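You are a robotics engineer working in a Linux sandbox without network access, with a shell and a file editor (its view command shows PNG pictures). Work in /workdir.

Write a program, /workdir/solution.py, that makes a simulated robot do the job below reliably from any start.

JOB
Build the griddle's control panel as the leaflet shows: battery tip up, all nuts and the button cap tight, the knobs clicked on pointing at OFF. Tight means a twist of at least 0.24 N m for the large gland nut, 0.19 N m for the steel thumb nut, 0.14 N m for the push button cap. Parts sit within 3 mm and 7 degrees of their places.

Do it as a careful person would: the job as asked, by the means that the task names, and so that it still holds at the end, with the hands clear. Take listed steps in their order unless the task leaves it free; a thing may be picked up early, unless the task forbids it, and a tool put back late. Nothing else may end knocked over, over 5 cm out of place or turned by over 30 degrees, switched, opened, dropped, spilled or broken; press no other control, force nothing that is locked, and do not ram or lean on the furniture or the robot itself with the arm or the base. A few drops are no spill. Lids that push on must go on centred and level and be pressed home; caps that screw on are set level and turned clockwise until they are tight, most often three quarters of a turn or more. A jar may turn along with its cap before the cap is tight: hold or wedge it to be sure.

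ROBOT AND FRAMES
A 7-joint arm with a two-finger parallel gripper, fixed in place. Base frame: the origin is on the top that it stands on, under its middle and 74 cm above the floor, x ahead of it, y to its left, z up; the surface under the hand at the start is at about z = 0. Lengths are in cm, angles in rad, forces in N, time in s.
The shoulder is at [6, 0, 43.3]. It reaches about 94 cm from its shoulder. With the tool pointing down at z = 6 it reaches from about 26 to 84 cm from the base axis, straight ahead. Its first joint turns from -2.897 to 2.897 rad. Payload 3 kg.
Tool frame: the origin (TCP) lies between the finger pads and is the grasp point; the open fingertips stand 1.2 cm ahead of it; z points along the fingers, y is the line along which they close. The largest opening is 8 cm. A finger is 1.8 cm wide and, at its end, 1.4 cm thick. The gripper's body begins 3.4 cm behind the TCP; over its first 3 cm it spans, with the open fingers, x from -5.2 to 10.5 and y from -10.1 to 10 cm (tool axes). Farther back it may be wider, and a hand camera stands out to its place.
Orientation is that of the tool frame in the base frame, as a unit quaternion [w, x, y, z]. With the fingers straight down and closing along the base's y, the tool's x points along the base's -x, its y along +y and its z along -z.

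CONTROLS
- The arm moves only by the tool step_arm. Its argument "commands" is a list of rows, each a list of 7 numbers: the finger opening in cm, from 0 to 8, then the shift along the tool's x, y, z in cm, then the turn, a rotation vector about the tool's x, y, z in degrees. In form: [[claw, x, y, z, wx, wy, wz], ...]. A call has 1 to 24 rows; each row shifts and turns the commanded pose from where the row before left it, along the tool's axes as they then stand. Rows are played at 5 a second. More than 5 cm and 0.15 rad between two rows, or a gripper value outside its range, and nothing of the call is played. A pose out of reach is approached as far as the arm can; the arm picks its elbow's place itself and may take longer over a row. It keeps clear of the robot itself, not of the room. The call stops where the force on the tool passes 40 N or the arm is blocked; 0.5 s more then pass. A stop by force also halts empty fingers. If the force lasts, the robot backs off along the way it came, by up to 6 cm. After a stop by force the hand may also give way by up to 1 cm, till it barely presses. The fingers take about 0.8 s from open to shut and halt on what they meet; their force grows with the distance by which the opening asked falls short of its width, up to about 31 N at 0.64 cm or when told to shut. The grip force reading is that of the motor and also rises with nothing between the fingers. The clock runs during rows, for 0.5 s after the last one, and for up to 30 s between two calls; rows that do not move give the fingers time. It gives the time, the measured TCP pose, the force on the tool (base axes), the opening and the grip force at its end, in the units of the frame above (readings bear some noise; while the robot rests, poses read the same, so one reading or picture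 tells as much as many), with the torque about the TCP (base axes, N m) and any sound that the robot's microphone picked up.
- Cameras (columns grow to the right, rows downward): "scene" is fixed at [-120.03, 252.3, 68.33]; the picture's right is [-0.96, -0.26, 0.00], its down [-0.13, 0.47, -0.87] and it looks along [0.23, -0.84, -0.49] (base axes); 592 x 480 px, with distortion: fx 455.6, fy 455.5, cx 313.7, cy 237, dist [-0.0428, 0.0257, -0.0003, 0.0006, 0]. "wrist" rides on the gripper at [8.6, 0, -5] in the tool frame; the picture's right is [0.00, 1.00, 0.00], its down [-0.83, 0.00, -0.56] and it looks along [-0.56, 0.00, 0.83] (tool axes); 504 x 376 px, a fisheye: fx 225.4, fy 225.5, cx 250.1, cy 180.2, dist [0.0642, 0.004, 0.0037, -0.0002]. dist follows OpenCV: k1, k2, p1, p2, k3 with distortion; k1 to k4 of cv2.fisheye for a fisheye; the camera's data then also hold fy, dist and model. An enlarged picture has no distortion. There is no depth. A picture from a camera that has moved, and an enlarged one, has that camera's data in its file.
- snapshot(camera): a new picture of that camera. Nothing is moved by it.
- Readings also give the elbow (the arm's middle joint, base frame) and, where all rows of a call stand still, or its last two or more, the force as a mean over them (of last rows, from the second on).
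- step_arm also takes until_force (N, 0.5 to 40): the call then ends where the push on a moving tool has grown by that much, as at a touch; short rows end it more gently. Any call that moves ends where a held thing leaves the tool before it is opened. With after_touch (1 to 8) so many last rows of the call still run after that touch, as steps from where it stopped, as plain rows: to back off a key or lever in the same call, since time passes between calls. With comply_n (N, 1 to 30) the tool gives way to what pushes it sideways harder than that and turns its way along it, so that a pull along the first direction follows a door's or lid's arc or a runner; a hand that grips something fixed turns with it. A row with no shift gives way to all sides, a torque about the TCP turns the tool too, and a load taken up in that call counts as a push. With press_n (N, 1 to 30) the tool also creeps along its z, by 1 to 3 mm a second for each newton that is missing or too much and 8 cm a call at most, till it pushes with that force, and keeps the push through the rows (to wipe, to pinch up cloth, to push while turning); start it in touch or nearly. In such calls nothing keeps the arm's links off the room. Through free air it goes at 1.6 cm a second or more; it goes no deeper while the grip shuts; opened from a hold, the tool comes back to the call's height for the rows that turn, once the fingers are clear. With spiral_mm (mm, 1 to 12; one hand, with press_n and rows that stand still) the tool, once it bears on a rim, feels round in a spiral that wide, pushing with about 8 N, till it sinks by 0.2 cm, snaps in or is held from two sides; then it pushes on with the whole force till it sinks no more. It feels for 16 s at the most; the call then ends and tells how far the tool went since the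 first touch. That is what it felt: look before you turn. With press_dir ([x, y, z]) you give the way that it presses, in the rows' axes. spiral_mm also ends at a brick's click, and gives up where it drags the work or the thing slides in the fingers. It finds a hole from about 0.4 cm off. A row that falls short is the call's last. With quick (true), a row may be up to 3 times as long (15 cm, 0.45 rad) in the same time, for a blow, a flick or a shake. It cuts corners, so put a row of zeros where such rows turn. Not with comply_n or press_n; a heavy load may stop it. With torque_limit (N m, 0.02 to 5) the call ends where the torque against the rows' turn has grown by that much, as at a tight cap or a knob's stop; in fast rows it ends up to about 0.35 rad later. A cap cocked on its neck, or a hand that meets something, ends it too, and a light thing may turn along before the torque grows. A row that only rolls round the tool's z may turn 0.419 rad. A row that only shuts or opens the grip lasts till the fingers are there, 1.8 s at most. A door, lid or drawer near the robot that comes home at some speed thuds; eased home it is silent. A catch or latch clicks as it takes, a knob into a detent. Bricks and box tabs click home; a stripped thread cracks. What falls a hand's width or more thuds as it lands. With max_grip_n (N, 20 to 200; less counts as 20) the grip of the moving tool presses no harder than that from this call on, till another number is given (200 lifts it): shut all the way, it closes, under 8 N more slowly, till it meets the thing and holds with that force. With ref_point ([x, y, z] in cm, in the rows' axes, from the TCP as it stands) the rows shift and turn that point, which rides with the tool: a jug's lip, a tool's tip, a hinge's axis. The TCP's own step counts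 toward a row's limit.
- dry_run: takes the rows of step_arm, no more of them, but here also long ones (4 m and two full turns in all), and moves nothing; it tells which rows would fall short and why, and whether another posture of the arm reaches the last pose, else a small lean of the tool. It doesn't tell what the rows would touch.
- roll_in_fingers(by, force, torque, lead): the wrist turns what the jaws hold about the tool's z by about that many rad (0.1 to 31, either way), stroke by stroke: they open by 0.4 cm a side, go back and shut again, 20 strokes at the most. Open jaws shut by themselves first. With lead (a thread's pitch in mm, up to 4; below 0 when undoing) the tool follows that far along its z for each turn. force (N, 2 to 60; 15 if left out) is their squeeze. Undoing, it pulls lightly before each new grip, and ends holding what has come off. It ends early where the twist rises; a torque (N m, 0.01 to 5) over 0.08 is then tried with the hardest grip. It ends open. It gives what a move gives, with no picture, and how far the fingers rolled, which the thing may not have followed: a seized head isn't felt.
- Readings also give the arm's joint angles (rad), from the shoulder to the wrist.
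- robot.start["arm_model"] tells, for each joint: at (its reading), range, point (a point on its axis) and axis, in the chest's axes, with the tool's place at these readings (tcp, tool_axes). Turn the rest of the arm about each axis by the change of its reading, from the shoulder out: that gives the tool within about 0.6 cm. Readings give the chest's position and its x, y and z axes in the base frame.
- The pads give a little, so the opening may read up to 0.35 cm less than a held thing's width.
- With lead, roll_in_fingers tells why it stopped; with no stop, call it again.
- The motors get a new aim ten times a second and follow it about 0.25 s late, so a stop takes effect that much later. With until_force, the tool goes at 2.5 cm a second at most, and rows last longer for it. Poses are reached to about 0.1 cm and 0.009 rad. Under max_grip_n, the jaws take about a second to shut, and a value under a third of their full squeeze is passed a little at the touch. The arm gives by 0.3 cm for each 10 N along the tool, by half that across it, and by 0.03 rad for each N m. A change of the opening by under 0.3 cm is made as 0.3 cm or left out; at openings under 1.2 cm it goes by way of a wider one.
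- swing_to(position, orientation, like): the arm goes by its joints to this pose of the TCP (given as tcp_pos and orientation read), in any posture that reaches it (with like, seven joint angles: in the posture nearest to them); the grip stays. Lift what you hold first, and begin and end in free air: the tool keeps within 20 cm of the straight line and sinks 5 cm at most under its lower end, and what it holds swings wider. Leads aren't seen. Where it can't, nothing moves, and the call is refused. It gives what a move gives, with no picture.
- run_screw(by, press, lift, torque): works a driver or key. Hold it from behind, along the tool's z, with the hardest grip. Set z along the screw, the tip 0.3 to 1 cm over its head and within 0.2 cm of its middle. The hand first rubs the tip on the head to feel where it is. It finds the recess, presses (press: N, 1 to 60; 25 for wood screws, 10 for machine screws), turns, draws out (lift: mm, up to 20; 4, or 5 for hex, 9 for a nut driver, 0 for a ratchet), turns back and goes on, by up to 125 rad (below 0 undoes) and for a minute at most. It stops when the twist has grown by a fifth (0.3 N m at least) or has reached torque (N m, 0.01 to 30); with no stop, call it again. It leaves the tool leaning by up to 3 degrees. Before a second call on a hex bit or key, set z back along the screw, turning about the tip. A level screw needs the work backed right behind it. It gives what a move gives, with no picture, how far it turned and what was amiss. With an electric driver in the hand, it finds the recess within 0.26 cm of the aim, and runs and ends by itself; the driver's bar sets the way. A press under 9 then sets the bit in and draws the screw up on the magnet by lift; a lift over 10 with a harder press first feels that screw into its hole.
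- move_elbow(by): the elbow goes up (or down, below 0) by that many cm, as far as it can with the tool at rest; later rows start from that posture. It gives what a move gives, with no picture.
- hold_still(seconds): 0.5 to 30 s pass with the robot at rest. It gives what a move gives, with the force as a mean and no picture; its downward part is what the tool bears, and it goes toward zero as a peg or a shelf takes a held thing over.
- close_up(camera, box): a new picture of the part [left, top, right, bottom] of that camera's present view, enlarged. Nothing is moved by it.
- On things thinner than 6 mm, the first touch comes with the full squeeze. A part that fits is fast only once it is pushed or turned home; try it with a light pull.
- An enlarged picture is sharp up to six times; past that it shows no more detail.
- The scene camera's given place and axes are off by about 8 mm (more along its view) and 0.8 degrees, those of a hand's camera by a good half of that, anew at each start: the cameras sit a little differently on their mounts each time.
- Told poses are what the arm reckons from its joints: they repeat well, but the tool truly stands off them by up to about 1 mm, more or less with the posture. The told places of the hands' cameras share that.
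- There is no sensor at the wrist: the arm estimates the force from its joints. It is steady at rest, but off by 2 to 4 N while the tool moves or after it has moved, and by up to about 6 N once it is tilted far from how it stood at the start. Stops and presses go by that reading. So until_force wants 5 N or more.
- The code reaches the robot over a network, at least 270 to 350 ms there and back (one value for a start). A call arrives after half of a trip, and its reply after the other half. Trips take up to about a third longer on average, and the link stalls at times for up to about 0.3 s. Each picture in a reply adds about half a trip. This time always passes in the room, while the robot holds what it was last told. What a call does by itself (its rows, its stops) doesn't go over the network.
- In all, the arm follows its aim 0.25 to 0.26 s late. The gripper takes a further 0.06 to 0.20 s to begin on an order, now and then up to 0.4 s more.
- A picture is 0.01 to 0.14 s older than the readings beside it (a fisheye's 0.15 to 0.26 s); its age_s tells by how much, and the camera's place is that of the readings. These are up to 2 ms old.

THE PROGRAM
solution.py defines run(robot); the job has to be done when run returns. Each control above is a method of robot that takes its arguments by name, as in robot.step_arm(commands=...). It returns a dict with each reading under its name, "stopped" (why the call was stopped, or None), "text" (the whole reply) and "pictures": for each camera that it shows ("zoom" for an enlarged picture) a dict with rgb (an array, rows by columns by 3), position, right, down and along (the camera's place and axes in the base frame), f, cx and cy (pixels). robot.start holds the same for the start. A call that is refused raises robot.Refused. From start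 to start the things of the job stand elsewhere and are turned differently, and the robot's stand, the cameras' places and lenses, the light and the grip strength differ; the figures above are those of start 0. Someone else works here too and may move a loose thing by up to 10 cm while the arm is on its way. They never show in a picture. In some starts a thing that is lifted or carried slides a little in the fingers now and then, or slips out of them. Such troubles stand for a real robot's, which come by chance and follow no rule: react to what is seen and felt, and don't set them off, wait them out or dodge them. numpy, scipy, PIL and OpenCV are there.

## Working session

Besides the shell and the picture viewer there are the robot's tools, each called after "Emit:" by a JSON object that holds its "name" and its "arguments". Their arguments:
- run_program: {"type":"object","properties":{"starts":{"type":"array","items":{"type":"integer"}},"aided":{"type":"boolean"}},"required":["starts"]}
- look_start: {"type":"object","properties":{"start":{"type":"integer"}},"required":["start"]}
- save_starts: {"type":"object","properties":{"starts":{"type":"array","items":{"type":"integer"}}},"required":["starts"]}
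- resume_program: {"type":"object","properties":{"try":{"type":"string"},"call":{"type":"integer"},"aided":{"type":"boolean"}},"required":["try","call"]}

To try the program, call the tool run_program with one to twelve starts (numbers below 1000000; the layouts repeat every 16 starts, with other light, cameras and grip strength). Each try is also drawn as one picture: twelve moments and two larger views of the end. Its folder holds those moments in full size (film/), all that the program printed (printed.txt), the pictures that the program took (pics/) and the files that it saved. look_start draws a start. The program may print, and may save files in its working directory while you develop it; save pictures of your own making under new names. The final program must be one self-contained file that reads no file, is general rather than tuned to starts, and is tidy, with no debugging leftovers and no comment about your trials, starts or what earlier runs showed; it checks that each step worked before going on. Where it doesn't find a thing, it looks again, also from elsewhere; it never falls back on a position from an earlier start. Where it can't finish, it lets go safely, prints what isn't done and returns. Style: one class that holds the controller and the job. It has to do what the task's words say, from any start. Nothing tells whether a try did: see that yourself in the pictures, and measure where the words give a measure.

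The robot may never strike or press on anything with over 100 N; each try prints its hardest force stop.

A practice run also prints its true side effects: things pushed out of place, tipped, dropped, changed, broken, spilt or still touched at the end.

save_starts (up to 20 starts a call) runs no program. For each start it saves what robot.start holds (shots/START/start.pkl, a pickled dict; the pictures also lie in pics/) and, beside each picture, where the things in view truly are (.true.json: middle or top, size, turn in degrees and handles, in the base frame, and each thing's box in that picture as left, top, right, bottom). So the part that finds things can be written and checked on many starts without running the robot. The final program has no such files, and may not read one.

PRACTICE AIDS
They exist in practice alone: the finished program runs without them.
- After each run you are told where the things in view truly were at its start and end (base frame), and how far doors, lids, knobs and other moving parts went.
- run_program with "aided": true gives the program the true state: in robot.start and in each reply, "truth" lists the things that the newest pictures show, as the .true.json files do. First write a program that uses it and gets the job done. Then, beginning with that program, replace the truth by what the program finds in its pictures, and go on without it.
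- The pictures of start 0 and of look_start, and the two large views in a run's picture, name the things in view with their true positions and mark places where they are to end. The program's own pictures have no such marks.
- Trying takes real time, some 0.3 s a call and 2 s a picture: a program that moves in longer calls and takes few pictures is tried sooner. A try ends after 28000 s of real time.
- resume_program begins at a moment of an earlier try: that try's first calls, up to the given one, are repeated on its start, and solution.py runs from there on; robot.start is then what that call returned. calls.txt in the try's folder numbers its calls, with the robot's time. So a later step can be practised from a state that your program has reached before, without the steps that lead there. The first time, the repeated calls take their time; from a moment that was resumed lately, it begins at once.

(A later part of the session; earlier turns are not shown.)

```bash
cd /workdir && cat src/f_look.py src/f_search.py
```

```text
    # ------------------------------------------------------------------ looking

    def snapshot(self):
        return self.view_from(self.robot.snapshot(camera="wrist")["pictures"]["wrist"])

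    def view_at(self, pos, rot):
        """How the camera stands with the tool at a pose."""
        carry = rot @ self.lens.tool_rot.T
        return self.lens._replace(pos=pos + carry @ (self.lens.pos - self.lens.tool_pos),
                                  axes=carry @ self.lens.axes, tool_pos=pos, tool_rot=rot)

    def zoom(self, point, half):
        """An enlarged picture of what lies within half of a point."""
        view = self.view_at(self.pos, self.rot)
        sides = point + half * np.vstack([-view.axes.T[:2], view.axes.T[:2]])
        left, top, right, bottom = self.project(view, sides)
        size = np.array(view.rgb.shape[1::-1])
        low = np.clip((left[0], top[1]), 0, size - 40)
        high = np.clip((right[0] + 1, bottom[1] + 1), low + 40, size)
        reply = self.robot.close_up(camera="wrist", box=[int(v) for v in (*low, *high)])
        return self.view_from(reply["pictures"]["zoom"])

    def go_look(self, point, distance, aside=(0.0, 0.0, 0.0)):
        """Brings the camera over a point, or to one side of that; tells whether it got there."""
        options, screens = [], self.screens()
        for yaw in heading(point - SHOULDER) + np.arange(12) * np.pi / 6:
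            for lean in (-0.4, -0.2, 0.0, 0.2):
                rot = tool_down(yaw, lean)
                ray = rot @ (-np.sin(0.4), 0.0, np.cos(0.4))
                eye = point - distance * ray + aside
                pos = eye - self.view_at(np.zeros(3), rot).pos
                if self.air_room(pos, rot) > 1.0:
                    options.append((2 * abs(lean + 0.4) + 3 * self.is_hidden(eye, point, screens),
                                    [(pos, rot)]))
        return self.go_to_best(options) is not None

    def look_round(self, turn=0.0):
        """Pictures of the whole table from high up."""
        self.move(self.pos * FLAT + 45.0 * UP)
        views, bearings = [], np.array([0.95, 0.15, -0.65, -1.45]) + turn
        for bearing in bearings[::1 if self.pos[1] > 0 else -1]:
            pos = SHOULDER * FLAT + rot_z(bearing) @ (40.0, 0.0, 46.0)
            if self.go_to_best([(0.0, [(pos, tool_down(bearing, -0.35))])]):
                views.append(self.snapshot())
        return views

    def hunt_beside(self, views, shape, x, y):
        """Finds a thing that lies roughly in line with the manifold, on one side of it."""
        yaws = heading(self.panel.rot[:, 0]) + np.radians(np.arange(-48, 49, 4))
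        return self.hunt(views, shape, self.panel.pos + self.panel.rot @ (x, y, 0.0), 22, yaws)

    def survey(self, views):
        """Finds the manifold, the leaflet, the trays and the fascia; tells whether all of them show."""
        yaws = np.radians(np.arange(0, 360, 4))
        self.panel = self.hunt(views, MANIFOLD, np.array([40.0, 0.0, 0.0]), 60, yaws)
        self.leaflet = self.hunt_beside(views, LEAFLET, 0.0, 22.0)
        self.wall = block(self.panel, (-200, 40, -50), (200, 90, 200))
        self.trays = [self.hunt_beside(views, TRAY, x, 5.0) for x in (-30.0, 30.0)]
        fascia = self.hunt_beside(views, FASCIA, 0.0, 15.0)
        self.loose = [Loose(FASCIA_PART, fascia.pos, fascia.rot)]
        return self.panel.score > 0.38 and min(s.score for s in (self.leaflet, fascia, *self.trays)) > 0.5

    def check_panel(self):
        """Looks at the manifold from above and follows it if it has been moved."""
        middle = self.on_panel(0.0, 4.0)
        if not self.go_look(middle, 30.0):
            return False
        view = self.zoom(middle, 19.0)
        seen = self.locate(view, self.assembly(), *self.panel[:2], (2.5, 2.5, 0), (2, 2, 0, 0, 0, 0.1))
        if seen.score < 0.4:
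            yaws = heading(self.panel.rot[:, 0]) + np.radians(np.arange(-60, 61, 3))
            seen = self.hunt([view, self.snapshot()], self.assembly(), self.panel.pos, 15, yaws)
        if seen.score > 0.33:
            self.panel = seen
        return seen.score > 0.33

    def calibrate(self):
        """Finds how the camera sits on its mount, from several looks at the first valve."""
        valve, rays, miss = self.on_panel(VALVES[0]), [], np.inf
        bearing = heading(valve - SHOULDER)

        def misses(guess):
            self.mount_error, found = guess[:6], [guess[:3] / 0.45, guess[3:6] / 0.01]
            for view, ray in rays:
                eye, axes = self.camera(view)
                due = (np.r_[guess[6:], 4.6] - eye) @ axes
                found += [np.cross(unit(ray), due) / 0.03, [(np.linalg.norm(due) - np.linalg.norm(ray)) / 0.15]]
            return np.concatenate(found)

        for turn, height, ahead, aside in ((0.0, 13, 0, 0), (0.9, 20, 0, 0), (1.8, 13, 3, -5),
                                           (2.7, 13, 0, 0), (3.6, 20, -6, 0), (4.5, 13, -4, 4),
                                           (5.4, 13, 0, 0)):
            rot = tool_down(bearing + turn)
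            pos = valve + height * UP + rot @ (ahead, aside, 0)
            if self.air_room(pos, rot) < 0.5 or not self.go_to_best([(0.0, [(pos, rot)])]):
                continue
            view = self.zoom(valve + 4 * UP, 4.5)
            eye, axes = self.camera(view)
            seen = max((self.locate(view, VALVE, valve + depth * unit(valve - eye), LEVEL,
                                    (2.0, 2.0, 0), (0.5, 0.5, 0.5, 0, 0, 0))
                        for depth in np.arange(-1.5, 1.6, 0.5)), key=lambda s: s.score)
            if seen.score > 0.3:
                rays.append((view, (seen.pos + 4.6 * UP - eye) @ axes))
                result = least_squares(misses, np.r_[self.mount_error, seen.pos[:2]], loss="soft_l1")
                self.mount_error, valve = result.x[:6], np.r_[result.x[6:], 0.0]
                miss = np.median(np.abs(result.fun[6:]))
        return len(rays) >= 3 and miss < 1.0

    def shows(self, view, tint, points):
        """Whether a picture has a tint at most of the points along the last but one axis."""
        if "tints" not in view.fields:
            red, green, blue = np.moveaxis(cv2.GaussianBlur(view.log, (0, 0), 0.7) - self.cardboard, 2, 0)
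            view.fields["tints"] = np.dstack([green - np.median(green), red - green, blue - green])
        values = self.sample(view.fields["tints"], self.project(view, points))
        value = np.median(values[..., tint.channel], axis=-1)
        return (tint.low < value) & (value < tint.high)

    def has_tints(self, view, part, places):
        """At which places the picture has the colours of an upright part."""
        near_side = rot_z(heading(self.camera(view)[0] - places.mean(0)) + np.linspace(-1, 1, 5))
        return np.all([self.shows(view, tint, places[:, None] + near_side @ (tint.radius, 0.0, tint.height))
                       for tint in part.tints], axis=0)

    def spot(self, view, part, middle, reach):
        """The places round a point where a picture shows an upright part."""
        eye = self.camera(view)[0]
        offsets = grid((3.0, 3.0, 0), 1.7 * np.linalg.norm(eye - middle) / view.focal[0])
        marks, places = [np.zeros(1)], [np.zeros((1, 3))]
        for cell in middle * FLAT + 0.3 * UP + grid((reach + 2.9, reach + 2.9, 0), 6.0):
            likely = offsets[self.in_sight(view, cell + offsets) & self.has_tints(view, part, cell + offsets)]
            if len(likely):
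                marks.append(self.scores([view], part.shape, cell, LEVEL, likely, 1.0, masked=False))
                places.append(cell + likely)
        marks, places, found = np.concatenate(marks), np.vstack(places), []
        screens = self.screens()
        for _ in range(8):
            if marks.max() < 0.6 * part.least_score:
                break
            place = places[marks.argmax()]
            marks[np.linalg.norm(places - place, axis=1) < 1.3] = 0.0
            seen = self.locate(view, part.shape, self.on_floor(place), LEVEL, (0.4, 0.4, 0), STANDING)
            if (seen.score > part.least_score and self.has_tints(view, part, seen.pos[None])[0]
                    and not self.is_hidden(eye, seen.pos + part.height * UP, screens)):
                found.append(seen)
        return sorted(found, key=lambda sighting: -sighting.score)

    def missing(self, part):
        """How many of a part are neither fitted, held nor known to lie somewhere."""
        known = [thing for thing in (*self.done, *self.loose, self.held) if thing and thing.part is part]
        return sum(step.part is part for step in STEPS) - len(known)

    def take_stock(self, view, middle, parts):
        """Brings the places of the loose parts up to date with a picture."""
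        eye = self.camera(view)[0]
        for thing in list(self.loose):
            if (thing.part not in (FASCIA_PART, *self.tumbled)
                    and self.in_sight(view, thing.pos + grid((2, 2, 0), 2.0)).all()
                    and not self.is_hidden(eye, thing.pos + thing.part.height * UP, self.screens())):
                self.forget(thing)
                seen = self.locate(view, thing.part.shape, thing.pos, thing.rot, (0.4, 0.4, 0), STANDING)
                if seen.score > thing.part.least_score:
                    self.loose.append(self.as_loose(view, thing.part, seen))
        for part in parts:
            wanted = self.missing(part) > 0 and part not in self.tumbled
            for seen in self.spot(view, part, middle, 20.0) if wanted else ():
                if self.missing(part) > 0 and all(
                        distance_to(self.part_solid(thing), seen.pos + 0.5 * UP) > part.radius - 0.5
                        for thing in self.loose):
                    self.loose.append(self.as_loose(view, part, seen))

    def as_loose(self, view, part, seen):
        """A sighting as a loose part; a knob's orange pointer is to lie along its -x."""
        if part is not KNOB_PART:
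            return Loose(part, seen.pos, seen.rot)
        ways = seen.rot @ rot_z(np.radians(np.arange(0, 360, 3)))
        mark = grid((0.55, 0.15, 0), 0.1) + (-0.9, 0.0, 2.78)
        pixels = self.project(view, seen.pos + np.einsum("nij,mj->nmi", ways, mark))
        orange = (self.sample(view.log, pixels) @ (1, 0, -1)).mean(1)
        return Loose(part, seen.pos, self.pointer_near(view, seen.pos, ways[orange.argmax()], 9))

    def pointer_near(self, view, pos, axes, degrees):
        """A knob's axes, turned by so many degrees at most to suit the edges of its pointer."""
        turns = np.arange(-degrees, degrees + 1)
        ways = axes @ rot_z(np.radians(turns))
        marks = np.array([self.score([view], POINTER, pos, way) for way in ways])
        return ways[np.argmax(marks - 0.006 * np.abs(turns))]

    def forget(self, thing):
        self.loose = [other for other in self.loose if other is not thing]

    def check_leaflet(self, views):
        """Brings the leaflet's place up to date with pictures, if they show it well."""
        seen = self.fit(views, LEAFLET, *self.leaflet[:2], (1, 1, 0, 0, 0, 0.05))
        if seen.score > 0.65:
            self.leaflet = seen

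    def check_tray(self, index, aside):
        """Looks at a tray from above and notes what lies in and round it."""
        tray = self.trays[index]
        if not self.go_look(tray.pos, 36.0, aside):
            return
        view = self.zoom(tray.pos, 19.0)
        seen = self.locate(view, TRAY, tray.pos, tray.rot, (2.0, 2.0, 0), (2, 2, 0, 0, 0, 0.1))
        if seen.score < 0.6:
            yaws = heading(tray.rot[:, 0]) + np.radians(np.arange(-45, 46, 3))
            seen = self.hunt([view, self.snapshot()], TRAY, tray.pos, 15, yaws)
        if seen.score > 0.5:
            self.trays[index] = tray = seen
            floor = tray.pos + 0.4 * UP + grid((9, 11, 0), 1.0) @ tray.rot.T
            self.cardboard = np.median(self.sample(view.log, self.project(view, floor)), axis=0)
        self.take_stock(view, tray.pos, TRAY_PARTS[index])

    def check_fascia(self):
        """Looks at the loose fascia from above and notes where it lies and which way round."""
        for thing in [thing for thing in self.loose if thing.part is FASCIA_PART]:
            if not self.go_look(thing.pos, 32.0):
                return
            view = self.zoom(thing.pos, 20.0)
            yaws = heading(thing.rot[:, 0]) + np.radians(np.arange(0, 360, 3))
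            seen = self.hunt([view], FASCIA, thing.pos, 12, yaws)
            ways = [seen.rot, seen.rot @ rot_z(np.pi)]
            word = np.array([IGNITER, -2.15, 1.4]) + grid((1.7, 0.35, 0), 0.1)
            redness = [np.mean(self.sample(view.log, self.project(view, seen.pos + word @ way.T)) @ (1, 0, -1))
                       for way in ways]
            seen = self.fit([view], FASCIA, seen.pos, ways[np.argmax(redness)], (1, 1, 0, 0, 0, 0.05))
            if seen.score > FASCIA_PART.least_score:
                self.forget(thing)
                self.loose.append(Loose(FASCIA_PART, seen.pos, seen.rot))
            self.check_leaflet([self.snapshot()])

    # ------------------------------------------------------------------ looking for a fallen part

    @staticmethod
    def attitudes(part, step):
        """Axes for the ways in which a part may lie, with tilts a step apart."""
        lever = part.height / 2 + 0.3 * part.radius
        return [rot_z(yaw) @ rot_y(tilt) for tilt in np.arange(0.0, 3.15, step)
                for yaw in np.linspace(0, 2 * np.pi, int(12 * lever * np.sin(tilt)) + 2)[1:]]

    @staticmethod
    def reduced(view, factor):
        rgb = cv2.resize(view.rgb, None, fx=1 / factor, fy=1 / factor, interpolation=cv2.INTER_AREA)
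        return view._replace(rgb=rgb, log=np.log(rgb + 12.0), focal=view.focal / factor,
                             centre=(view.centre + 0.5) / factor - 0.5, fields={})

    def has_hues(self, view, part, places, axes):
        """At which places the picture has the colours of a part that lies with these axes."""
        ring = axes @ rot_z(np.arange(7) * 0.9)
        return np.all([self.shows(view, hue, places[:, None] + ring @ (hue.radius, 0.0, hue.height))
                       for hue in part.hues], axis=0)

    def merit(self, views, shape, seen):
        """How much of the pictures a sighting explains."""
        return (seen.score - 0.2) * sum(len(self.trace(view, shape, *seen[:2], 3.0)[0]) for view in views)

    def match(self, view, part, middle, offsets, step):
        """For each attitude of a part, (merit, sighting) with its middle at the best offset from a point."""
        found = []
        for axes in self.attitudes(part, step):
            foot = middle - axes[:, 2] * part.height / 2
            likely = offsets[self.has_hues(view, part, foot + offsets, axes)]
            marks = self.scores([view], part.shape, foot, axes, likely, 1.0, 3.0, False) if len(likely) else [0.0]
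            if max(marks) > 0.22:
                seen = Sighting(foot + likely[marks.argmax()], axes, marks.max())
                found.append((self.merit([view], part.shape, seen), seen))
        return sorted(found, key=lambda pair: -pair[0])

    def lie_of(self, views, part, middle):
        """How a part lies with its middle near a point, from two enlarged pictures; None if unseen."""
        pixel = np.linalg.norm(self.camera(views[0])[0] - middle) / views[0].focal[0]
        levels = [[self.reduced(view, max(size / pixel, 1.0)) for view in views] for size in (0.09, 0.045, 0.025)]
        offsets, found = grid(np.multiply(FLAT, 0.8 + 0.3 * part.height), 0.15), []
        for view in levels[0]:
            tried, depths = [], np.arange(-2.5, 2.5, 0.12)[:, None] * unit(self.camera(view)[0] - middle)
            for _, (pos, rot, _) in self.match(view, part, middle, offsets, np.pi / 8):
                if len(tried) == 7 or any(rot[:, 2] @ axis > 0.85 for axis in tried):
                    continue
                tried.append(rot[:, 2])
                pos = pos + depths[self.scores(levels[0], part.shape, pos, rot, depths, 1.0, 3.0).argmax()]
                for pictures in levels:
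                    pos, rot, score = self.fit(pictures, part.shape, pos, rot, (0.5, 0.5, 0.5, 0.2, 0.2, 0))
                if any(self.has_hues(picture, part, pos[None], rot)[0] for picture in levels[0]):
                    found.append(Sighting(pos, rot, score))
        return max(found, key=lambda seen: self.merit(levels[1], part.shape, seen), default=None)

    def examine(self, part, middle):
        """Looks closely at a point from two sides; notes the part if it is there, and tells whether it is."""
        views, screens = [], self.screens()
        sides = 8.0 * rot_z(heading(SHOULDER - middle) + np.array([0.0, 1.0, -1.0, 2.0, -2.0, 3.0]))[:, :, 0]
        for aside in (np.zeros(3), *sides):
            if (len(views) < 2 and not self.is_hidden(middle + 17.0 * UP + aside, middle, screens, 0.8)
                    and self.go_look(middle, 17.0, aside)):
                views.append(self.zoom(middle, 2.0 + 0.5 * max(part.height, 4.0)))
        seen = self.lie_of(views, part, middle) if views else None
        if seen is None or seen.score < 0.45:
            return False
        pos, rot, _ = seen
        if part is BUSH_PART and rot[2, 2] < 0:
            pos, rot = pos + part.height * rot[:, 2], rot @ rot_y(np.pi)
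        if self.stands(Loose(part, pos, rot)):
            pos, rot = pos + part.height / 2 * (rot[:, 2] - UP), LEVEL
            pos = self.on_floor(pos) if abs(pos[2] - self.on_floor(pos)[2]) < 0.3 else pos
        self.loose.append(self.as_loose(views[0], part, Sighting(pos, rot, seen.score)))
        return True

    def suspects(self, view, part, middle):
        """The points round a middle where a picture shows something like a part that is not known."""
        eye, size = self.camera(view)[0], min(part.radius, part.height / 2)
        screens = [solid for solid in self.screens() + [self.part_solid(thing) for thing in self.loose]
                   if solid.centre[2] + solid.half[2] > 1.45]
        cells = list(middle + (0.7 + size) * UP + grid((18, 18, 0), 4.5))
        if self.fitted(FASCIA_PART):
            cells += [self.on_panel(x, FASCIA_TOP + size) for x in np.arange(-14, 15, 4)]
        busy = np.linalg.norm(self.edge_field(view.log, 1.0), axis=2)
        busy, found = cv2.GaussianBlur(busy, (0, 0), part.radius * view.focal[0] / eye[2])[..., None], []
        for cell in cells:
            places = cell + grid((2.3, 2.3, 0), 1.7 * np.linalg.norm(eye - cell) / view.focal[0])
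            x, y, _ = ((places - self.panel.pos) @ self.panel.rot).T
            places = places[(np.abs(x) < TABLE_ENDS) & (y > TABLE_FRONT) & self.in_sight(view, places)
                            & (self.sample(busy, self.project(view, places))[:, 0] > 0.04)]
            if len(places):
                places = places[~self.is_hidden(eye, places + 1.5 * unit(cell - eye), screens, 0.5 * size)]
            if len(places):
                found += self.match(view, part, cell, places - cell, np.pi / 4)[:1]
        middles = []
        for _, seen in sorted(found, key=lambda pair: -pair[0]):
            centre = seen.pos + seen.rot[:, 2] * part.height / 2
            if all(np.linalg.norm(centre - other) > 1.0 + part.height / 2 for other in middles):
                middles.append(centre)
        return middles

    def check_spot(self, place, part):
        """Looks at a place from above and notes a missing part that stands or lies round it."""
        place = place * FLAT
        if not self.go_look(place, 36.0):
            return
        view = self.zoom(place, 19.0)
        self.take_stock(view, place, [part])
        for middle in self.suspects(view, part, place)[:3] if self.missing(part) > 0 else ():
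            if self.examine(part, middle):
                return

    def find(self, part):
        """Looks for the loose parts of a kind, from other sides and all over the table if need be."""
        if part is FASCIA_PART:
            self.check_fascia()
        else:
            index = int(part in TRAY_PARTS[1])
            for aside in VIEWPOINTS:
                if aside is VIEWPOINTS[0] or any(self.missing(other) > 0 for other in TRAY_PARTS[index]
                                                 if other not in self.tumbled):
                    self.check_tray(index, aside)
            places = [self.panel.pos + self.panel.rot @ (x, y, 0.0)
                      for x, y in product((-44.0, -22.0, 0.0, 22.0, 44.0), (10.0, -14.0))]
            first = self.slips[-1:] + [self.trays[index].pos]
            for place in first + sorted(places, key=lambda other: np.linalg.norm(other - first[0])):
                if self.missing(part) > 0:
                    self.check_spot(place, part)
            self.slips = []
        known = [thing for thing in self.loose if thing.part is part]
        if not known:
            raise Failure(f"no {part.name} was found")
        return sorted(known, key=lambda thing: np.linalg.norm(thing.pos - self.panel.pos))
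```

```bash
cd /workdir && cat src/g_hand.py
```

```text
    # ------------------------------------------------------------------ taking a part

    def lower(self, pos, rot=None, step=0.3, force=7.0):
        """Moves slowly to a pose; tells whether it got there without a touch."""
        return self.move(pos, rot, step, until_force=force)

    def rise(self):
        """Goes straight up till the hand and its load are over the panel and the loose parts."""
        for _ in range(4):
            heights = np.arange(0.0, 20.0, 0.5)
            rooms = self.air_rooms(self.pos + heights[:, None] * UP, self.rot)[:2].min(0)
            need = heights[np.argmax(rooms > 0.5)]
            if need == 0.0 or self.move(self.pos + need * UP, step=2.5):
                return

    @staticmethod
    def opening_for(part):
        return 2 * part.radius + 1.0

    def approach(self, pos, rot):
        """The poses that lead from free air to just over a pose, and down; empty fingers go in along themselves."""
        over, way = pos + 1.7 * UP, -rot[:, 2] if self.held is None else UP
        back = over + way * max(CLUTTER_TOP + 2.4 - over[2], 2.0) / way[2]
        while back[2] < 25.0 and self.air_room(back, rot) < 0.5:
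            back = back + way
        return [(back, rot), (over, rot), (pos, rot)]

    def clear_approaches(self, ends, width, solids):
        """Those of (cost, position, axes) that the hand can get to, as (cost, poses)."""
        pos, rots = (np.array([end[k] for end in ends]) for k in (1, 2))
        for (cost, *end), room in zip(ends, self.hand_room(pos, rots, width, solids)):
            if room > self.margin:
                poses = self.approach(*end)
                path = np.linspace(poses[1][0], poses[0][0], 5)
                room = min(room, self.hand_room(path, end[1], width, solids).min())
                if self.held is not None:
                    room = min(room, self.clearance(path, end[1], self.load_points(), solids).min())
            if room > self.margin:
                yield cost + 4.0 * max(0.6 - room, 0.0), poses

    @staticmethod
    def upright_holds(thing):
        """Tool poses round a standing part, as (cost, position, axes), in groups from the plainest on."""
        part = thing.part
        turns = np.arange(0, 2 * np.pi, np.pi / (1 if part is FASCIA_PART else 8 if part is KNOB_PART else 12))
        for leans, shifts in FASCIA_GRASPS if part is FASCIA_PART else GRASPS:
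            ends = []
            for (rank, grip), lean, shift, turn in product(enumerate(part.grips), leans, shifts, turns):
                yaw = heading(thing.rot[:, 0]) + turn
                rot = tool_down(yaw, lean)
                pos = thing.pos + rot_z(yaw) @ (shift, 0, 0) - 0.6 * rot[:, 2] * FLAT
                pos = pos + (grip - 1.2 + 1.2 * np.cos(lean) + 0.9 * abs(np.sin(lean))) * UP
                on_corners = abs(np.sin(4 * turn)) if part is KNOB_PART else 0.0
                ends.append((0.7 * rank + 0.3 * abs(shift) + 1.5 * on_corners, pos, rot))
            yield ends

    def fallen_holds(self, thing, solids):
        """Tool poses across a fallen part, costing the more the less upright they can set it down."""
        part, axis, ends = thing.part, thing.rot[:, 2], []
        turns = np.arange(0, 2 * np.pi, np.pi / (1 if abs(axis[2]) < 0.96 else 8))
        shifts = (0.0, -1.3, 1.0) if part in SLENDER else (0.0,)
        for turn, lean, shift in product(turns, np.arange(-0.9, 0.61, 0.15), shifts):
            rot, heights = tool_down(heading(axis) + turn, lean), np.arange(0.0, 1.15, 0.1)
            places = thing.pos + (part.waist + shift) * axis + heights[:, None] * UP
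            free = np.flatnonzero(self.hand_room(places, rot, self.opening_for(part), solids) > 0.12)
            if len(free):
                cost = self.best_release(self.in_hand(thing, places[free[0]], rot))[0]
                ends.append((6.0 * cost + heights[free[0]] + 0.5 * abs(shift), places[free[0]], rot))
        return [ends] if ends else []

    def grasps(self, thing, step):
        """Ways to take a part, as (cost, poses), in groups from the plainest to the most awkward."""
        part, solids = thing.part, self.obstacles(but=thing)
        screens = [solid for solid in solids if solid.centre[2] + solid.half[2] > 3.0]
        for ends in self.upright_holds(thing) if self.stands(thing) else self.fallen_holds(thing, solids):
            ways = []
            for cost, poses in self.clear_approaches(ends, self.opening_for(part), solids):
                eye = self.view_at(*poses[0]).pos
                cost += 3.0 * self.is_hidden(eye, thing.pos + part.height * thing.rot[:, 2], screens)
                if part in KEYED and self.stands(thing):
                    cost += self.placing_cost(step, self.in_hand(thing, *poses[-1]))
                if np.isfinite(cost):
                    ways.append((cost, poses))
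            yield ways

    @staticmethod
    def in_hand(thing, pos, rot):
        """A thing's pose in the axes of a tool pose."""
        return Loose(thing.part, (thing.pos - pos) @ rot, rot.T @ thing.rot)

    def look_closely(self, thing):
        """Finds a loose part exactly; gives None if it is not there any more."""
        part = thing.part
        if part is FASCIA_PART:
            view = self.zoom(thing.pos + 1.4 * UP, 10.0)
            seen = self.locate(view, FASCIA, thing.pos, thing.rot, (0.8, 0.8, 0), (1, 1, 0, 0, 0, 0.03))
        else:
            view = self.zoom(thing.pos + part.height / 2 * thing.rot[:, 2], max(3.5, 0.6 * part.height))
            reach, slack = ((0.8, 0.8, 0), STANDING) if self.stands(thing) else ((0.1,) * 3, (0.1,) * 3 + (0,) * 3)
            seen = self.locate(view, part.shape, thing.pos, thing.rot, reach, slack)
        self.forget(thing)
        if seen.score < (0.6 * part.least_score if self.stands(thing) else 0.2):
            self.slips.append(thing.pos)
            return None
        self.loose.append(self.as_loose(view, part, seen) if self.stands(thing) else thing)
        return self.loose[-1]

    def take(self, thing, step):
        """Picks a part up; tells whether the hand holds it."""
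        part = thing.part
        poses = next(filter(None, map(self.go_to_best, self.grasps(thing, step))), None)
        if poses is None:
            if part is FASCIA_PART:
                self.slide_fascia(thing)
            return False
        seen = self.look_closely(thing)
        if seen is None or np.linalg.norm(seen.pos - thing.pos) > 0.4:
            return False
        back, over, pos = (pos + seen.pos - thing.pos for pos, _ in poses)
        rot = (seen.rot @ thing.rot.T if part is FASCIA_PART else LEVEL) @ poses[0][1]
        self.claw = self.opening_for(part)
        reached = self.lower(over, rot, 0.5) and self.lower(pos, rot)
        if reached:
            self.set_claw(0.0)
        if reached and self.grips(part):
            self.forget(seen)
            self.held = self.in_hand(seen, self.pos, self.rot)
            back = back + (part.grips[-1] - 1.5) * UP
        elif reached:
            self.set_claw(self.opening_for(part))
        self.play(self.rows([(over, rot)] * int(self.pos[2] < over[2]) + [(back, rot)], 2.0))
        self.rise()
        return self.held is not None

    def grips(self, part):
        return -0.6 < self.width - 2 * part.radius < 0.3

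    def slide_fascia(self, thing):
        """Draws the fascia, with the fingertips in its valve holes, to where the hand has room."""
        solids = self.obstacles(but=thing)
        shifts = grid((1.5, 5.0, 0), 0.25) * (2, 1, 0) @ thing.rot.T
        plate = box_points((-15.15, -2.8, 0.8), (15.15, 2.8, 1.4), 0.7)
        free = np.min([self.clearance(thing.pos + share * shifts, thing.rot, plate, solids[1:])
                       for share in (0.5, 1.0)], axis=0)
        grasp, width = tool_down(heading(thing.rot[:, 0])), self.opening_for(FASCIA_PART)
        room = np.max([self.hand_room(thing.pos + shifts + x * thing.rot[:, 0] + 1.8 * UP,
                                      grasp @ rot_z(turn), width, solids[1:])
                       for turn, x in product((0.0, np.pi), (-3.0, 0.0, 3.0))], axis=0)
        shift = shifts[np.argmax(np.minimum(room, 1.0) + 3.0 * np.minimum(free, 0.6)
                                 - 0.02 * np.linalg.norm(shifts, axis=1))]
        holes, width, ends = thing.pos + np.mean(VALVES) * thing.rot[:, 0], np.ptp(VALVES) - 1.4, []
        for turn, lean in product((-np.pi / 2, np.pi / 2), (-0.4, 0.4, -0.25, 0.25)):
            rot = grasp @ rot_z(turn) @ rot_y(-lean)
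            pos = holes - 0.5 * rot[:, 2] * FLAT + 2.3 * UP
            if self.hand_room(pos + shift, rot, width, solids) > 0.3:
                ends.append((4.0 * (rot[:, 2] @ shift > 0) - 5.0 * abs(lean), pos, rot))
        poses = ends and self.go_to_best(
            [(cost, poses + [(poses[-1][0] + shift, poses[-1][1])])
             for cost, poses in self.clear_approaches(ends, width, solids)])
        seen = poses and self.look_closely(thing)
        if seen and np.linalg.norm(seen.pos - thing.pos) < 0.6:
            over, pos = (pos + seen.pos - thing.pos for pos, _ in poses[1:3])
            rot, self.claw = seen.rot @ thing.rot.T @ poses[0][1], width
            if self.lower(over, rot, 0.5):
                self.lower(pos - 0.5 * UP, rot, 0.1, 6.0)
                self.move(self.pos + 0.15 * UP)
                self.lower(self.pos + shift, force=12.0)
            self.move(self.pos + 2.0 * UP)
            self.rise()

    def best_release(self, held):
        """How a held part is best let go over a flat floor to end upright: cost, foot height and axes."""
        part, tilts = held.part, np.arange(-45, 46) * 0.06
        axes = turned_by(tilts[:, None] * held.rot[1])
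        rots = axes @ held.rot.T
        touching = np.maximum(-part.height * np.cos(tilts), 0.0) + part.radius * np.abs(np.sin(tilts))
        hand = (self.hand_points(self.opening_for(part), 3.0) - held.pos) @ rots[:, 2].T
        drop = np.maximum(0.15 - hand.min(0) - touching, 0.0)
        if part in SLENDER:
            cost = np.where(tilts == 0, 0.0, 1.0 + np.abs(np.abs(tilts) - np.pi / 2)) + 5.0 * drop
        else:
            cost = np.abs(tilts) + 0.4 * drop + 9.0 * (drop > 0.9)
        cost += 0.5 * np.maximum(rots[:, 2, 2] + 0.55, 0.0) + 9.0 * (rots[:, 2, 2] > -0.2)
        return cost.min(), (touching + drop)[cost.argmin()], axes[cost.argmin()]

    def free_spots(self, part, solids):
        """Places on the table and in the trays for a part, as (cost, place), the roomiest first."""
        spots = [self.on_panel(0.0) + (grid((9, 3, 0), 1.5) + (0, 12, 0)) @ self.panel.rot.T]
        for tray in self.trays:
            spots.append(tray.pos + (grid((6, 9, 0), 3.0) + 0.4 * UP) @ tray.rot.T)
            spots.append(tray.pos + (grid((8, 0, 0), 4.0) + (0, -21, 0)) @ tray.rot.T)
        spots, found = np.vstack(spots), []
        body = (self.load_points() - self.held.pos) @ self.held.rot * FLAT + 1.2 * UP
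        turns = np.array([0.0, np.pi]) if part is FASCIA_PART else np.arange(0, 2 * np.pi, np.pi / 4)
        hands = np.array([self.panel.rot @ tool_down(turn, lean) for turn in turns for lean in (0.0, 0.4)])
        for spot in spots[self.clearance(spots, self.panel.rot, body, solids) > 0.7]:
            room = self.hand_room(spot + 2.2 * UP, hands, self.opening_for(part) + 1.0, solids)
            stretch = abs(np.linalg.norm(spot[:2] - SHOULDER[:2]) - 45.0)
            found.append((6.0 * np.mean(room < 0.4) + 0.06 * stretch, spot))
        return sorted(found, key=lambda option: option[0])

    def put_down(self):
        """Sets the held part down on a free spot, as upright as the hand can; tells whether it did."""
        part, solids = self.held.part, self.obstacles()
        _, height, axes = self.best_release(self.held)
        ways = self.panel.rot @ rot_z(np.arange(0, 2 * np.pi, np.pi / (1 if part is FASCIA_PART else 6))) @ axes
        spots, poses = self.free_spots(part, solids), None
        while spots and not poses:
            ends = [(cost, *self.tool_for(spot + (height + 0.3) * UP - part.height / 2 * way[:, 2] * FLAT, way))
                    for cost, spot in spots[:8] for way in ways]
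            poses = self.go_to_best(list(self.clear_approaches(ends, self.opening_for(part), solids)))
            spots = spots[8:]
        if not poses:
            return False
        (back, rot), (over, _), (pos, _) = poses
        self.lower(over, rot, 0.5)
        if not self.lower(pos - 0.5 * UP, rot, 0.1, 6.0):
            self.move(self.pos + 0.15 * UP)
        if axes[2, 2] > 0.999 and part not in self.tumbled or part is FASCIA_PART:
            self.loose.append(Loose(part, self.on_floor(self.foot()), rot_z(heading((rot @ self.held.rot)[:, 0]))))
            self.held = None
        else:
            self.lose_track(self.foot())
        self.set_claw(self.opening_for(part))
        self.play(self.rows([(over, rot), (back, rot)], 2.0))
        self.rise()
        return True

    # ------------------------------------------------------------------ bringing it to its place

    def foot(self):
        return self.pos + self.rot @ self.held.pos

    def tool_for(self, foot, axes, held=None):
        """The tool pose that puts a held part at a pose."""
        held = held or self.held
        rot = axes @ held.rot.T
        return foot - rot @ held.pos, rot

    def placings(self, step, held):
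        """Ways to bring a held part to its place, as (cost, poses)."""
        part, place, solids = step.part, self.on_panel(step.x), self.obstacles(but_at=step.x)
        high = max(step.mouth + 2.5 + part.radius, self.panel_top + 1.2) * UP
        low = max(step.seat + 0.3, step.mouth - 3.0 if part is BATTERY_PART else 0.0) * UP
        width, options = self.opening_for(part), []
        for turn in (0.0,) if part in KEYED else np.arange(0, 2 * np.pi, np.pi / 12):
            axes = self.panel.rot @ rot_z(turn)
            poses = [self.tool_for(place + z, axes, held) for z in (high, low)]
            room = self.hand_room(*poses[1], width, solids)
            if room < 0.1:
                continue
            cost = 4.0 * max(0.6 - room, 0.0)
            if part is FASCIA_PART:
                for side in (8.5, -8.5):
                    aside = self.tool_for(place + high + side * axes[:, 1], axes, held)
                    if self.air_room(*aside) > 0.5:
                        options.append((cost, [aside] + poses))
                continue
            cost += 3.0 * self.is_hidden(self.view_at(*poses[0]).pos, place + step.mouth * UP, solids)
            options.append((cost, poses))
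            for count in (2, 4) if step.torque else ():
                turned = [self.tool_for(place + step.seat * UP, axes @ rot_z(-0.4 * (k + 1)), held)
                          for k in range(count)]
                if min(self.hand_room(*pose, width, solids) for pose in turned) > 0.3:
                    options.append((cost - 0.3 * count, poses + turned, 0.4 * count))
        return options

    def placing_cost(self, step, held):
        return min([cost + self.posture_for(*way)[0] for cost, *way in self.placings(step, held)],
                   default=np.inf)

    def look_at_held(self):
        """Finds exactly how the part sits in the fingers, also if it has slid or tipped in them."""
        part = self.held.part
        foot, axes = self.foot(), self.rot @ self.held.rot
        if part is FASCIA_PART:
            ahead = np.sign(axes[:, 0] @ self.rot[:, 0]) * axes[:, 0]
            views = [self.zoom(foot + x * ahead + 1.4 * UP, 3.5) for x in (7.0, -12.0)]
            slack = (0.2, 0.1, 0.2, 0.01, 0.03, 0.02)
        else:
            half = max(2.3 + 0.3 * part.radius, 0.6 * part.height)
            views = [self.zoom(foot + axes[:, 2] * part.height / 2, half)]
            slack = (0.1, 0.1, 0.3, 0.02, 0.02, 0)
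        best = None
        for tips, reach in (((0.0,), (0.3, 0.2, 0.4)), (np.arange(-4, 5) * 0.08, (0.8, 0.4, 1.2))):
            for tip in tips:
                turn = turned_by(tip * self.rot[:, 1])
                seen = self.locate(views[0], part.shape, self.pos + turn @ (foot - self.pos), turn @ axes,
                                   reach, slack)
                seen = self.fit(views, part.shape, *seen[:2], slack)
                best = seen if best is None or seen.score > best.score + 0.02 else best
            if best.score > (0.42 if part is FASCIA_PART else 0.52):
                break
        if best.score < 0.33:
            return False
        rot = self.pointer_near(views[0], *best[:2], 15) if part is KNOB_PART else best.rot
        self.held = self.in_hand(Loose(part, best.pos, rot), self.pos, self.rot)
        return True

    def look_at_place(self, step):
        """Finds exactly where the held part has to go, and moves the panel's frame onto it."""
        x = step.x
        if step.part is FASCIA_PART:
            x = VALVES[1] if self.rot[:, 0] @ self.panel.rot[:, 0] > 0 else IGNITER
        view = self.zoom(self.on_panel(x, min(step.mouth, 8.0) - 1.0), 3.2)
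        seen = self.locate(view, self.station(x), self.on_panel(x), LEVEL, (0.8, 0.8, 0), STANDING)
        if seen.score < 0.38:
            return False
        shift = seen.pos - self.on_panel(x)
        self.panel = self.panel._replace(pos=self.panel.pos + shift)
        return step.part not in KEYED or np.linalg.norm(shift) < 0.4

    def line_up(self, step):
        """Brings the held part over its place; gives the axes that it is to have there, or None."""
        for _ in range(4):
            before = self.held
            upright = before.rot[2, 2] < -0.97 and self.grips(step.part)
            poses = upright and self.go_to_best(self.placings(step, before))
            if not poses or not self.look_at_held():
                return None
            if (np.linalg.norm(self.held.pos - before.pos) > 0.5
                    or np.linalg.norm(self.held.rot - before.rot) > 0.15):
                continue
            if self.look_at_place(step):
                return self.panel.rot if step.part in KEYED else rot_z(heading(poses[0][1] @ before.rot[:, 0]))
            self.variety += 1.0
            self.check_panel()
        return None

    # ------------------------------------------------------------------ fitting it

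    def insert(self, step, axes):
        """Lowers the held part onto or into its place; tells whether it is caught there."""
        place, self.snapped = self.on_panel(step.x), False
        deepest = step.mouth - 3.0 if step.part is BATTERY_PART else step.seat - 0.3
        if step.part is FASCIA_PART:
            self.move(*self.tool_for(place + self.foot()[2] * UP, axes))
        self.settle(*self.tool_for(place + (step.mouth + 0.5) * UP, axes))
        for attempt in range(3):
            if attempt:
                self.feel_round()
            if self.foot()[2] > step.caught:
                self.lower(self.pos + (deepest - self.foot()[2]) * UP, step=0.25)
            if self.foot()[2] < step.caught:
                return True
        self.rise()
        return False

    def feel_round(self):
        """Feels for the way in with a part that bears on a rim."""
        self.play([[self.claw, 0, 0, 0, 0, 0, 0]] * 4, press_n=8.0, spiral_mm=3.0,
                  press_dir=(-UP @ self.rot).tolist())

    def let_go(self):
        self.panel_top = max(self.panel_top, self.foot()[2] + self.held.part.height)
        part, self.held = self.held.part, None
        self.set_claw(self.opening_for(part))
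        self.rise()

    def roll_rows(self, angle, lead=0.0, pace=0.33):
        """The rows that roll the tool about its own axis, following a thread's lead."""
        count = int(abs(angle) / pace) + 1
        row = (self.claw, 0, 0, lead * angle / (2 * np.pi * count), 0, 0, np.degrees(angle / count))
        return [[float(v) for v in row]] * count

    def start_thread(self, step):
        """Turns the held part onto its thread as far as the hand can."""
        foot, axes = self.foot(), self.rot @ self.held.rot
        solids, poses = self.obstacles(but_at=step.x), []
        for angle in np.arange(0.14, min(3.2, self.limits[6, 1] - self.joints[6] - 0.15), 0.14):
            pose = self.tool_for(foot - (0.08 + PITCH * angle / (2 * np.pi)) * UP, rot_z(-angle) @ axes)
            if self.hand_room(*pose, self.opening_for(step.part), solids) < 0.25:
                break
            poses.append(pose)
        self.play(self.rows(poses, turn=0.145), torque_limit=0.3)

    def go_to_turn(self, step, longest=4.5):
        """Brings the open hand over a fitted part where it can roll farthest; gives that angle."""
        pos, pitch = self.on_panel(step.x, step.seat + step.part.grips[0]), np.pi / 36
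        rots, solids = tool_down(-pitch * np.arange(72)), self.obstacles(but_at=step.x)
        free = np.min([self.hand_room(pos + z * UP, rots, self.opening_for(step.part), solids)
                       for z in (0.0, 2.0, 4.0)], axis=0) > 0.25
        options = []
        for first in np.flatnonzero(free & (~np.roll(free, 1) | (np.arange(72) % 6 == 0))):
            most = np.argmin(np.r_[np.roll(free, -first)[:int(longest / pitch) + 1], False]) - 1
            for count in {most, 3 * most // 4, most // 2} - {0, 1, 2}:
                turns = np.linspace(0, count * pitch, count // 6 + 2)[1:]
                poses = self.approach(pos, rots[first]) + [(pos, rots[first] @ rot_z(t)) for t in turns]
                options.append((2.0 * longest / turns[-1], poses, turns[-1] + 0.2))
        poses = self.go_to_best(options)
        if poses is None:
            raise Failure(f"the hand has no room to turn the {step.part.name}")
        return heading((poses[0][1].T @ poses[-1][1])[:, 0]) % (2 * np.pi)

    def resists(self, step, angle):
        """Turns the gripped part on in small steps; tells whether it is tight.

        A tight part stays behind, so that its corners push the fingers apart.
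        """
        widths, twists = [self.width], [0.0]
        for _ in range(int(min(angle, 1.2) / 0.09)):
            self.play(self.roll_rows(0.09))
            widths.append(self.width)
            twists.append(self.torque[2])
            if self.width - min(widths) > 0.06 and np.ptp(twists) > step.torque + 0.06:
                return True
            if len(widths) > 4 and np.ptp(widths) < 0.015:
                break
        return False

    def tighten(self, step):
        """Screws a part down stroke by stroke; tells whether it got tight."""
        part, stroke = step.part, self.go_to_turn(step)
        seen = self.look_at_fitted(step)
        if seen is None:
            return False
        rot, turned, stiff, tight = tool_down(heading(-self.rot[:, 0])), 0.0, False, False
        expected = 65.0 * max(seen.pos[2] - step.seat, 0.0)
        self.claw = self.opening_for(part)
        if not self.lower(seen.pos + part.grips[0] * UP, rot, 0.5):
            self.rise()
            return False
        while not tight and turned < 1.2 * expected + 16.0:
            height = max(seen.pos[2] - PITCH * turned / (2 * np.pi), step.seat + 0.05) + part.grips[0]
            rows = self.rows([(seen.pos * FLAT + height * UP, rot)]) + [[0.0] * 7]
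            self.claw = 0.0
            if stiff:
                self.play(rows)
                stiff, tight = False, self.grips(part) and self.resists(step, stroke)
            else:
                free = self.play(rows + self.roll_rows(stroke, PITCH), torque_limit=0.27)
                stiff = not free or turned + stroke > expected
            if not self.grips(part):
                turned = np.inf
            got = (heading((rot.T @ self.rot)[:, 0]) + 0.5) % (2 * np.pi) - 0.5
            turned += max(got, 0.3)
            self.claw = self.opening_for(part)
            self.play([[self.claw, 0, 0, 0, 0, 0, 0]] + ([] if tight else self.roll_rows(-got, pace=0.41)))
        self.rise()
        return tight

    def click(self, step, seen, force):
        """Presses a knob home with the shut fingers; tells whether it clicked."""
        self.go_to_turn(step, 0.6)
        self.set_claw(0.0)
        touch = seen.pos + (step.part.height + FINGER_TIP) * UP
        self.settle(touch + 0.4 * UP, tool_down(heading(-self.rot[:, 0])))
        self.lower(touch - 1.25 * UP, step=0.07, force=force)
        self.move(touch + 3.0 * UP, step=2.0)
        self.set_claw(self.opening_for(step.part))
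        return self.snapped

    def look_at_fitted(self, step):
        """How the camera shows a part that is on its place, however high; None if it does not."""
        place = self.on_panel(step.x, step.seat)
        if step.part is FASCIA_PART:
            view = self.zoom(place + 1.4 * UP, 10.0)
            seen = self.locate(view, FASCIA, place, self.panel.rot, (0.2, 0.2, 0.6),
                               (0.2, 0.2, 0.3, 0, 0.02, 0.01))
        else:
            view = self.zoom(place + (step.part.height - 0.8) * UP, 3.5)
            station = self.station(step.x)
            shape = Shape(placed(step.part.shape, 0.0, 0.0, step.seat), (), station.floor, station.turned)
            seen = self.locate(view, shape, self.on_panel(step.x, 0.4), LEVEL, (0.0, 0.0, 0.9),
                               (0.1, 0.1, 0.3, 0, 0, 0))
            seen = seen._replace(pos=seen.pos + step.seat * UP)
        return self.as_loose(view, step.part, seen) if seen.score > 0.33 else None
```

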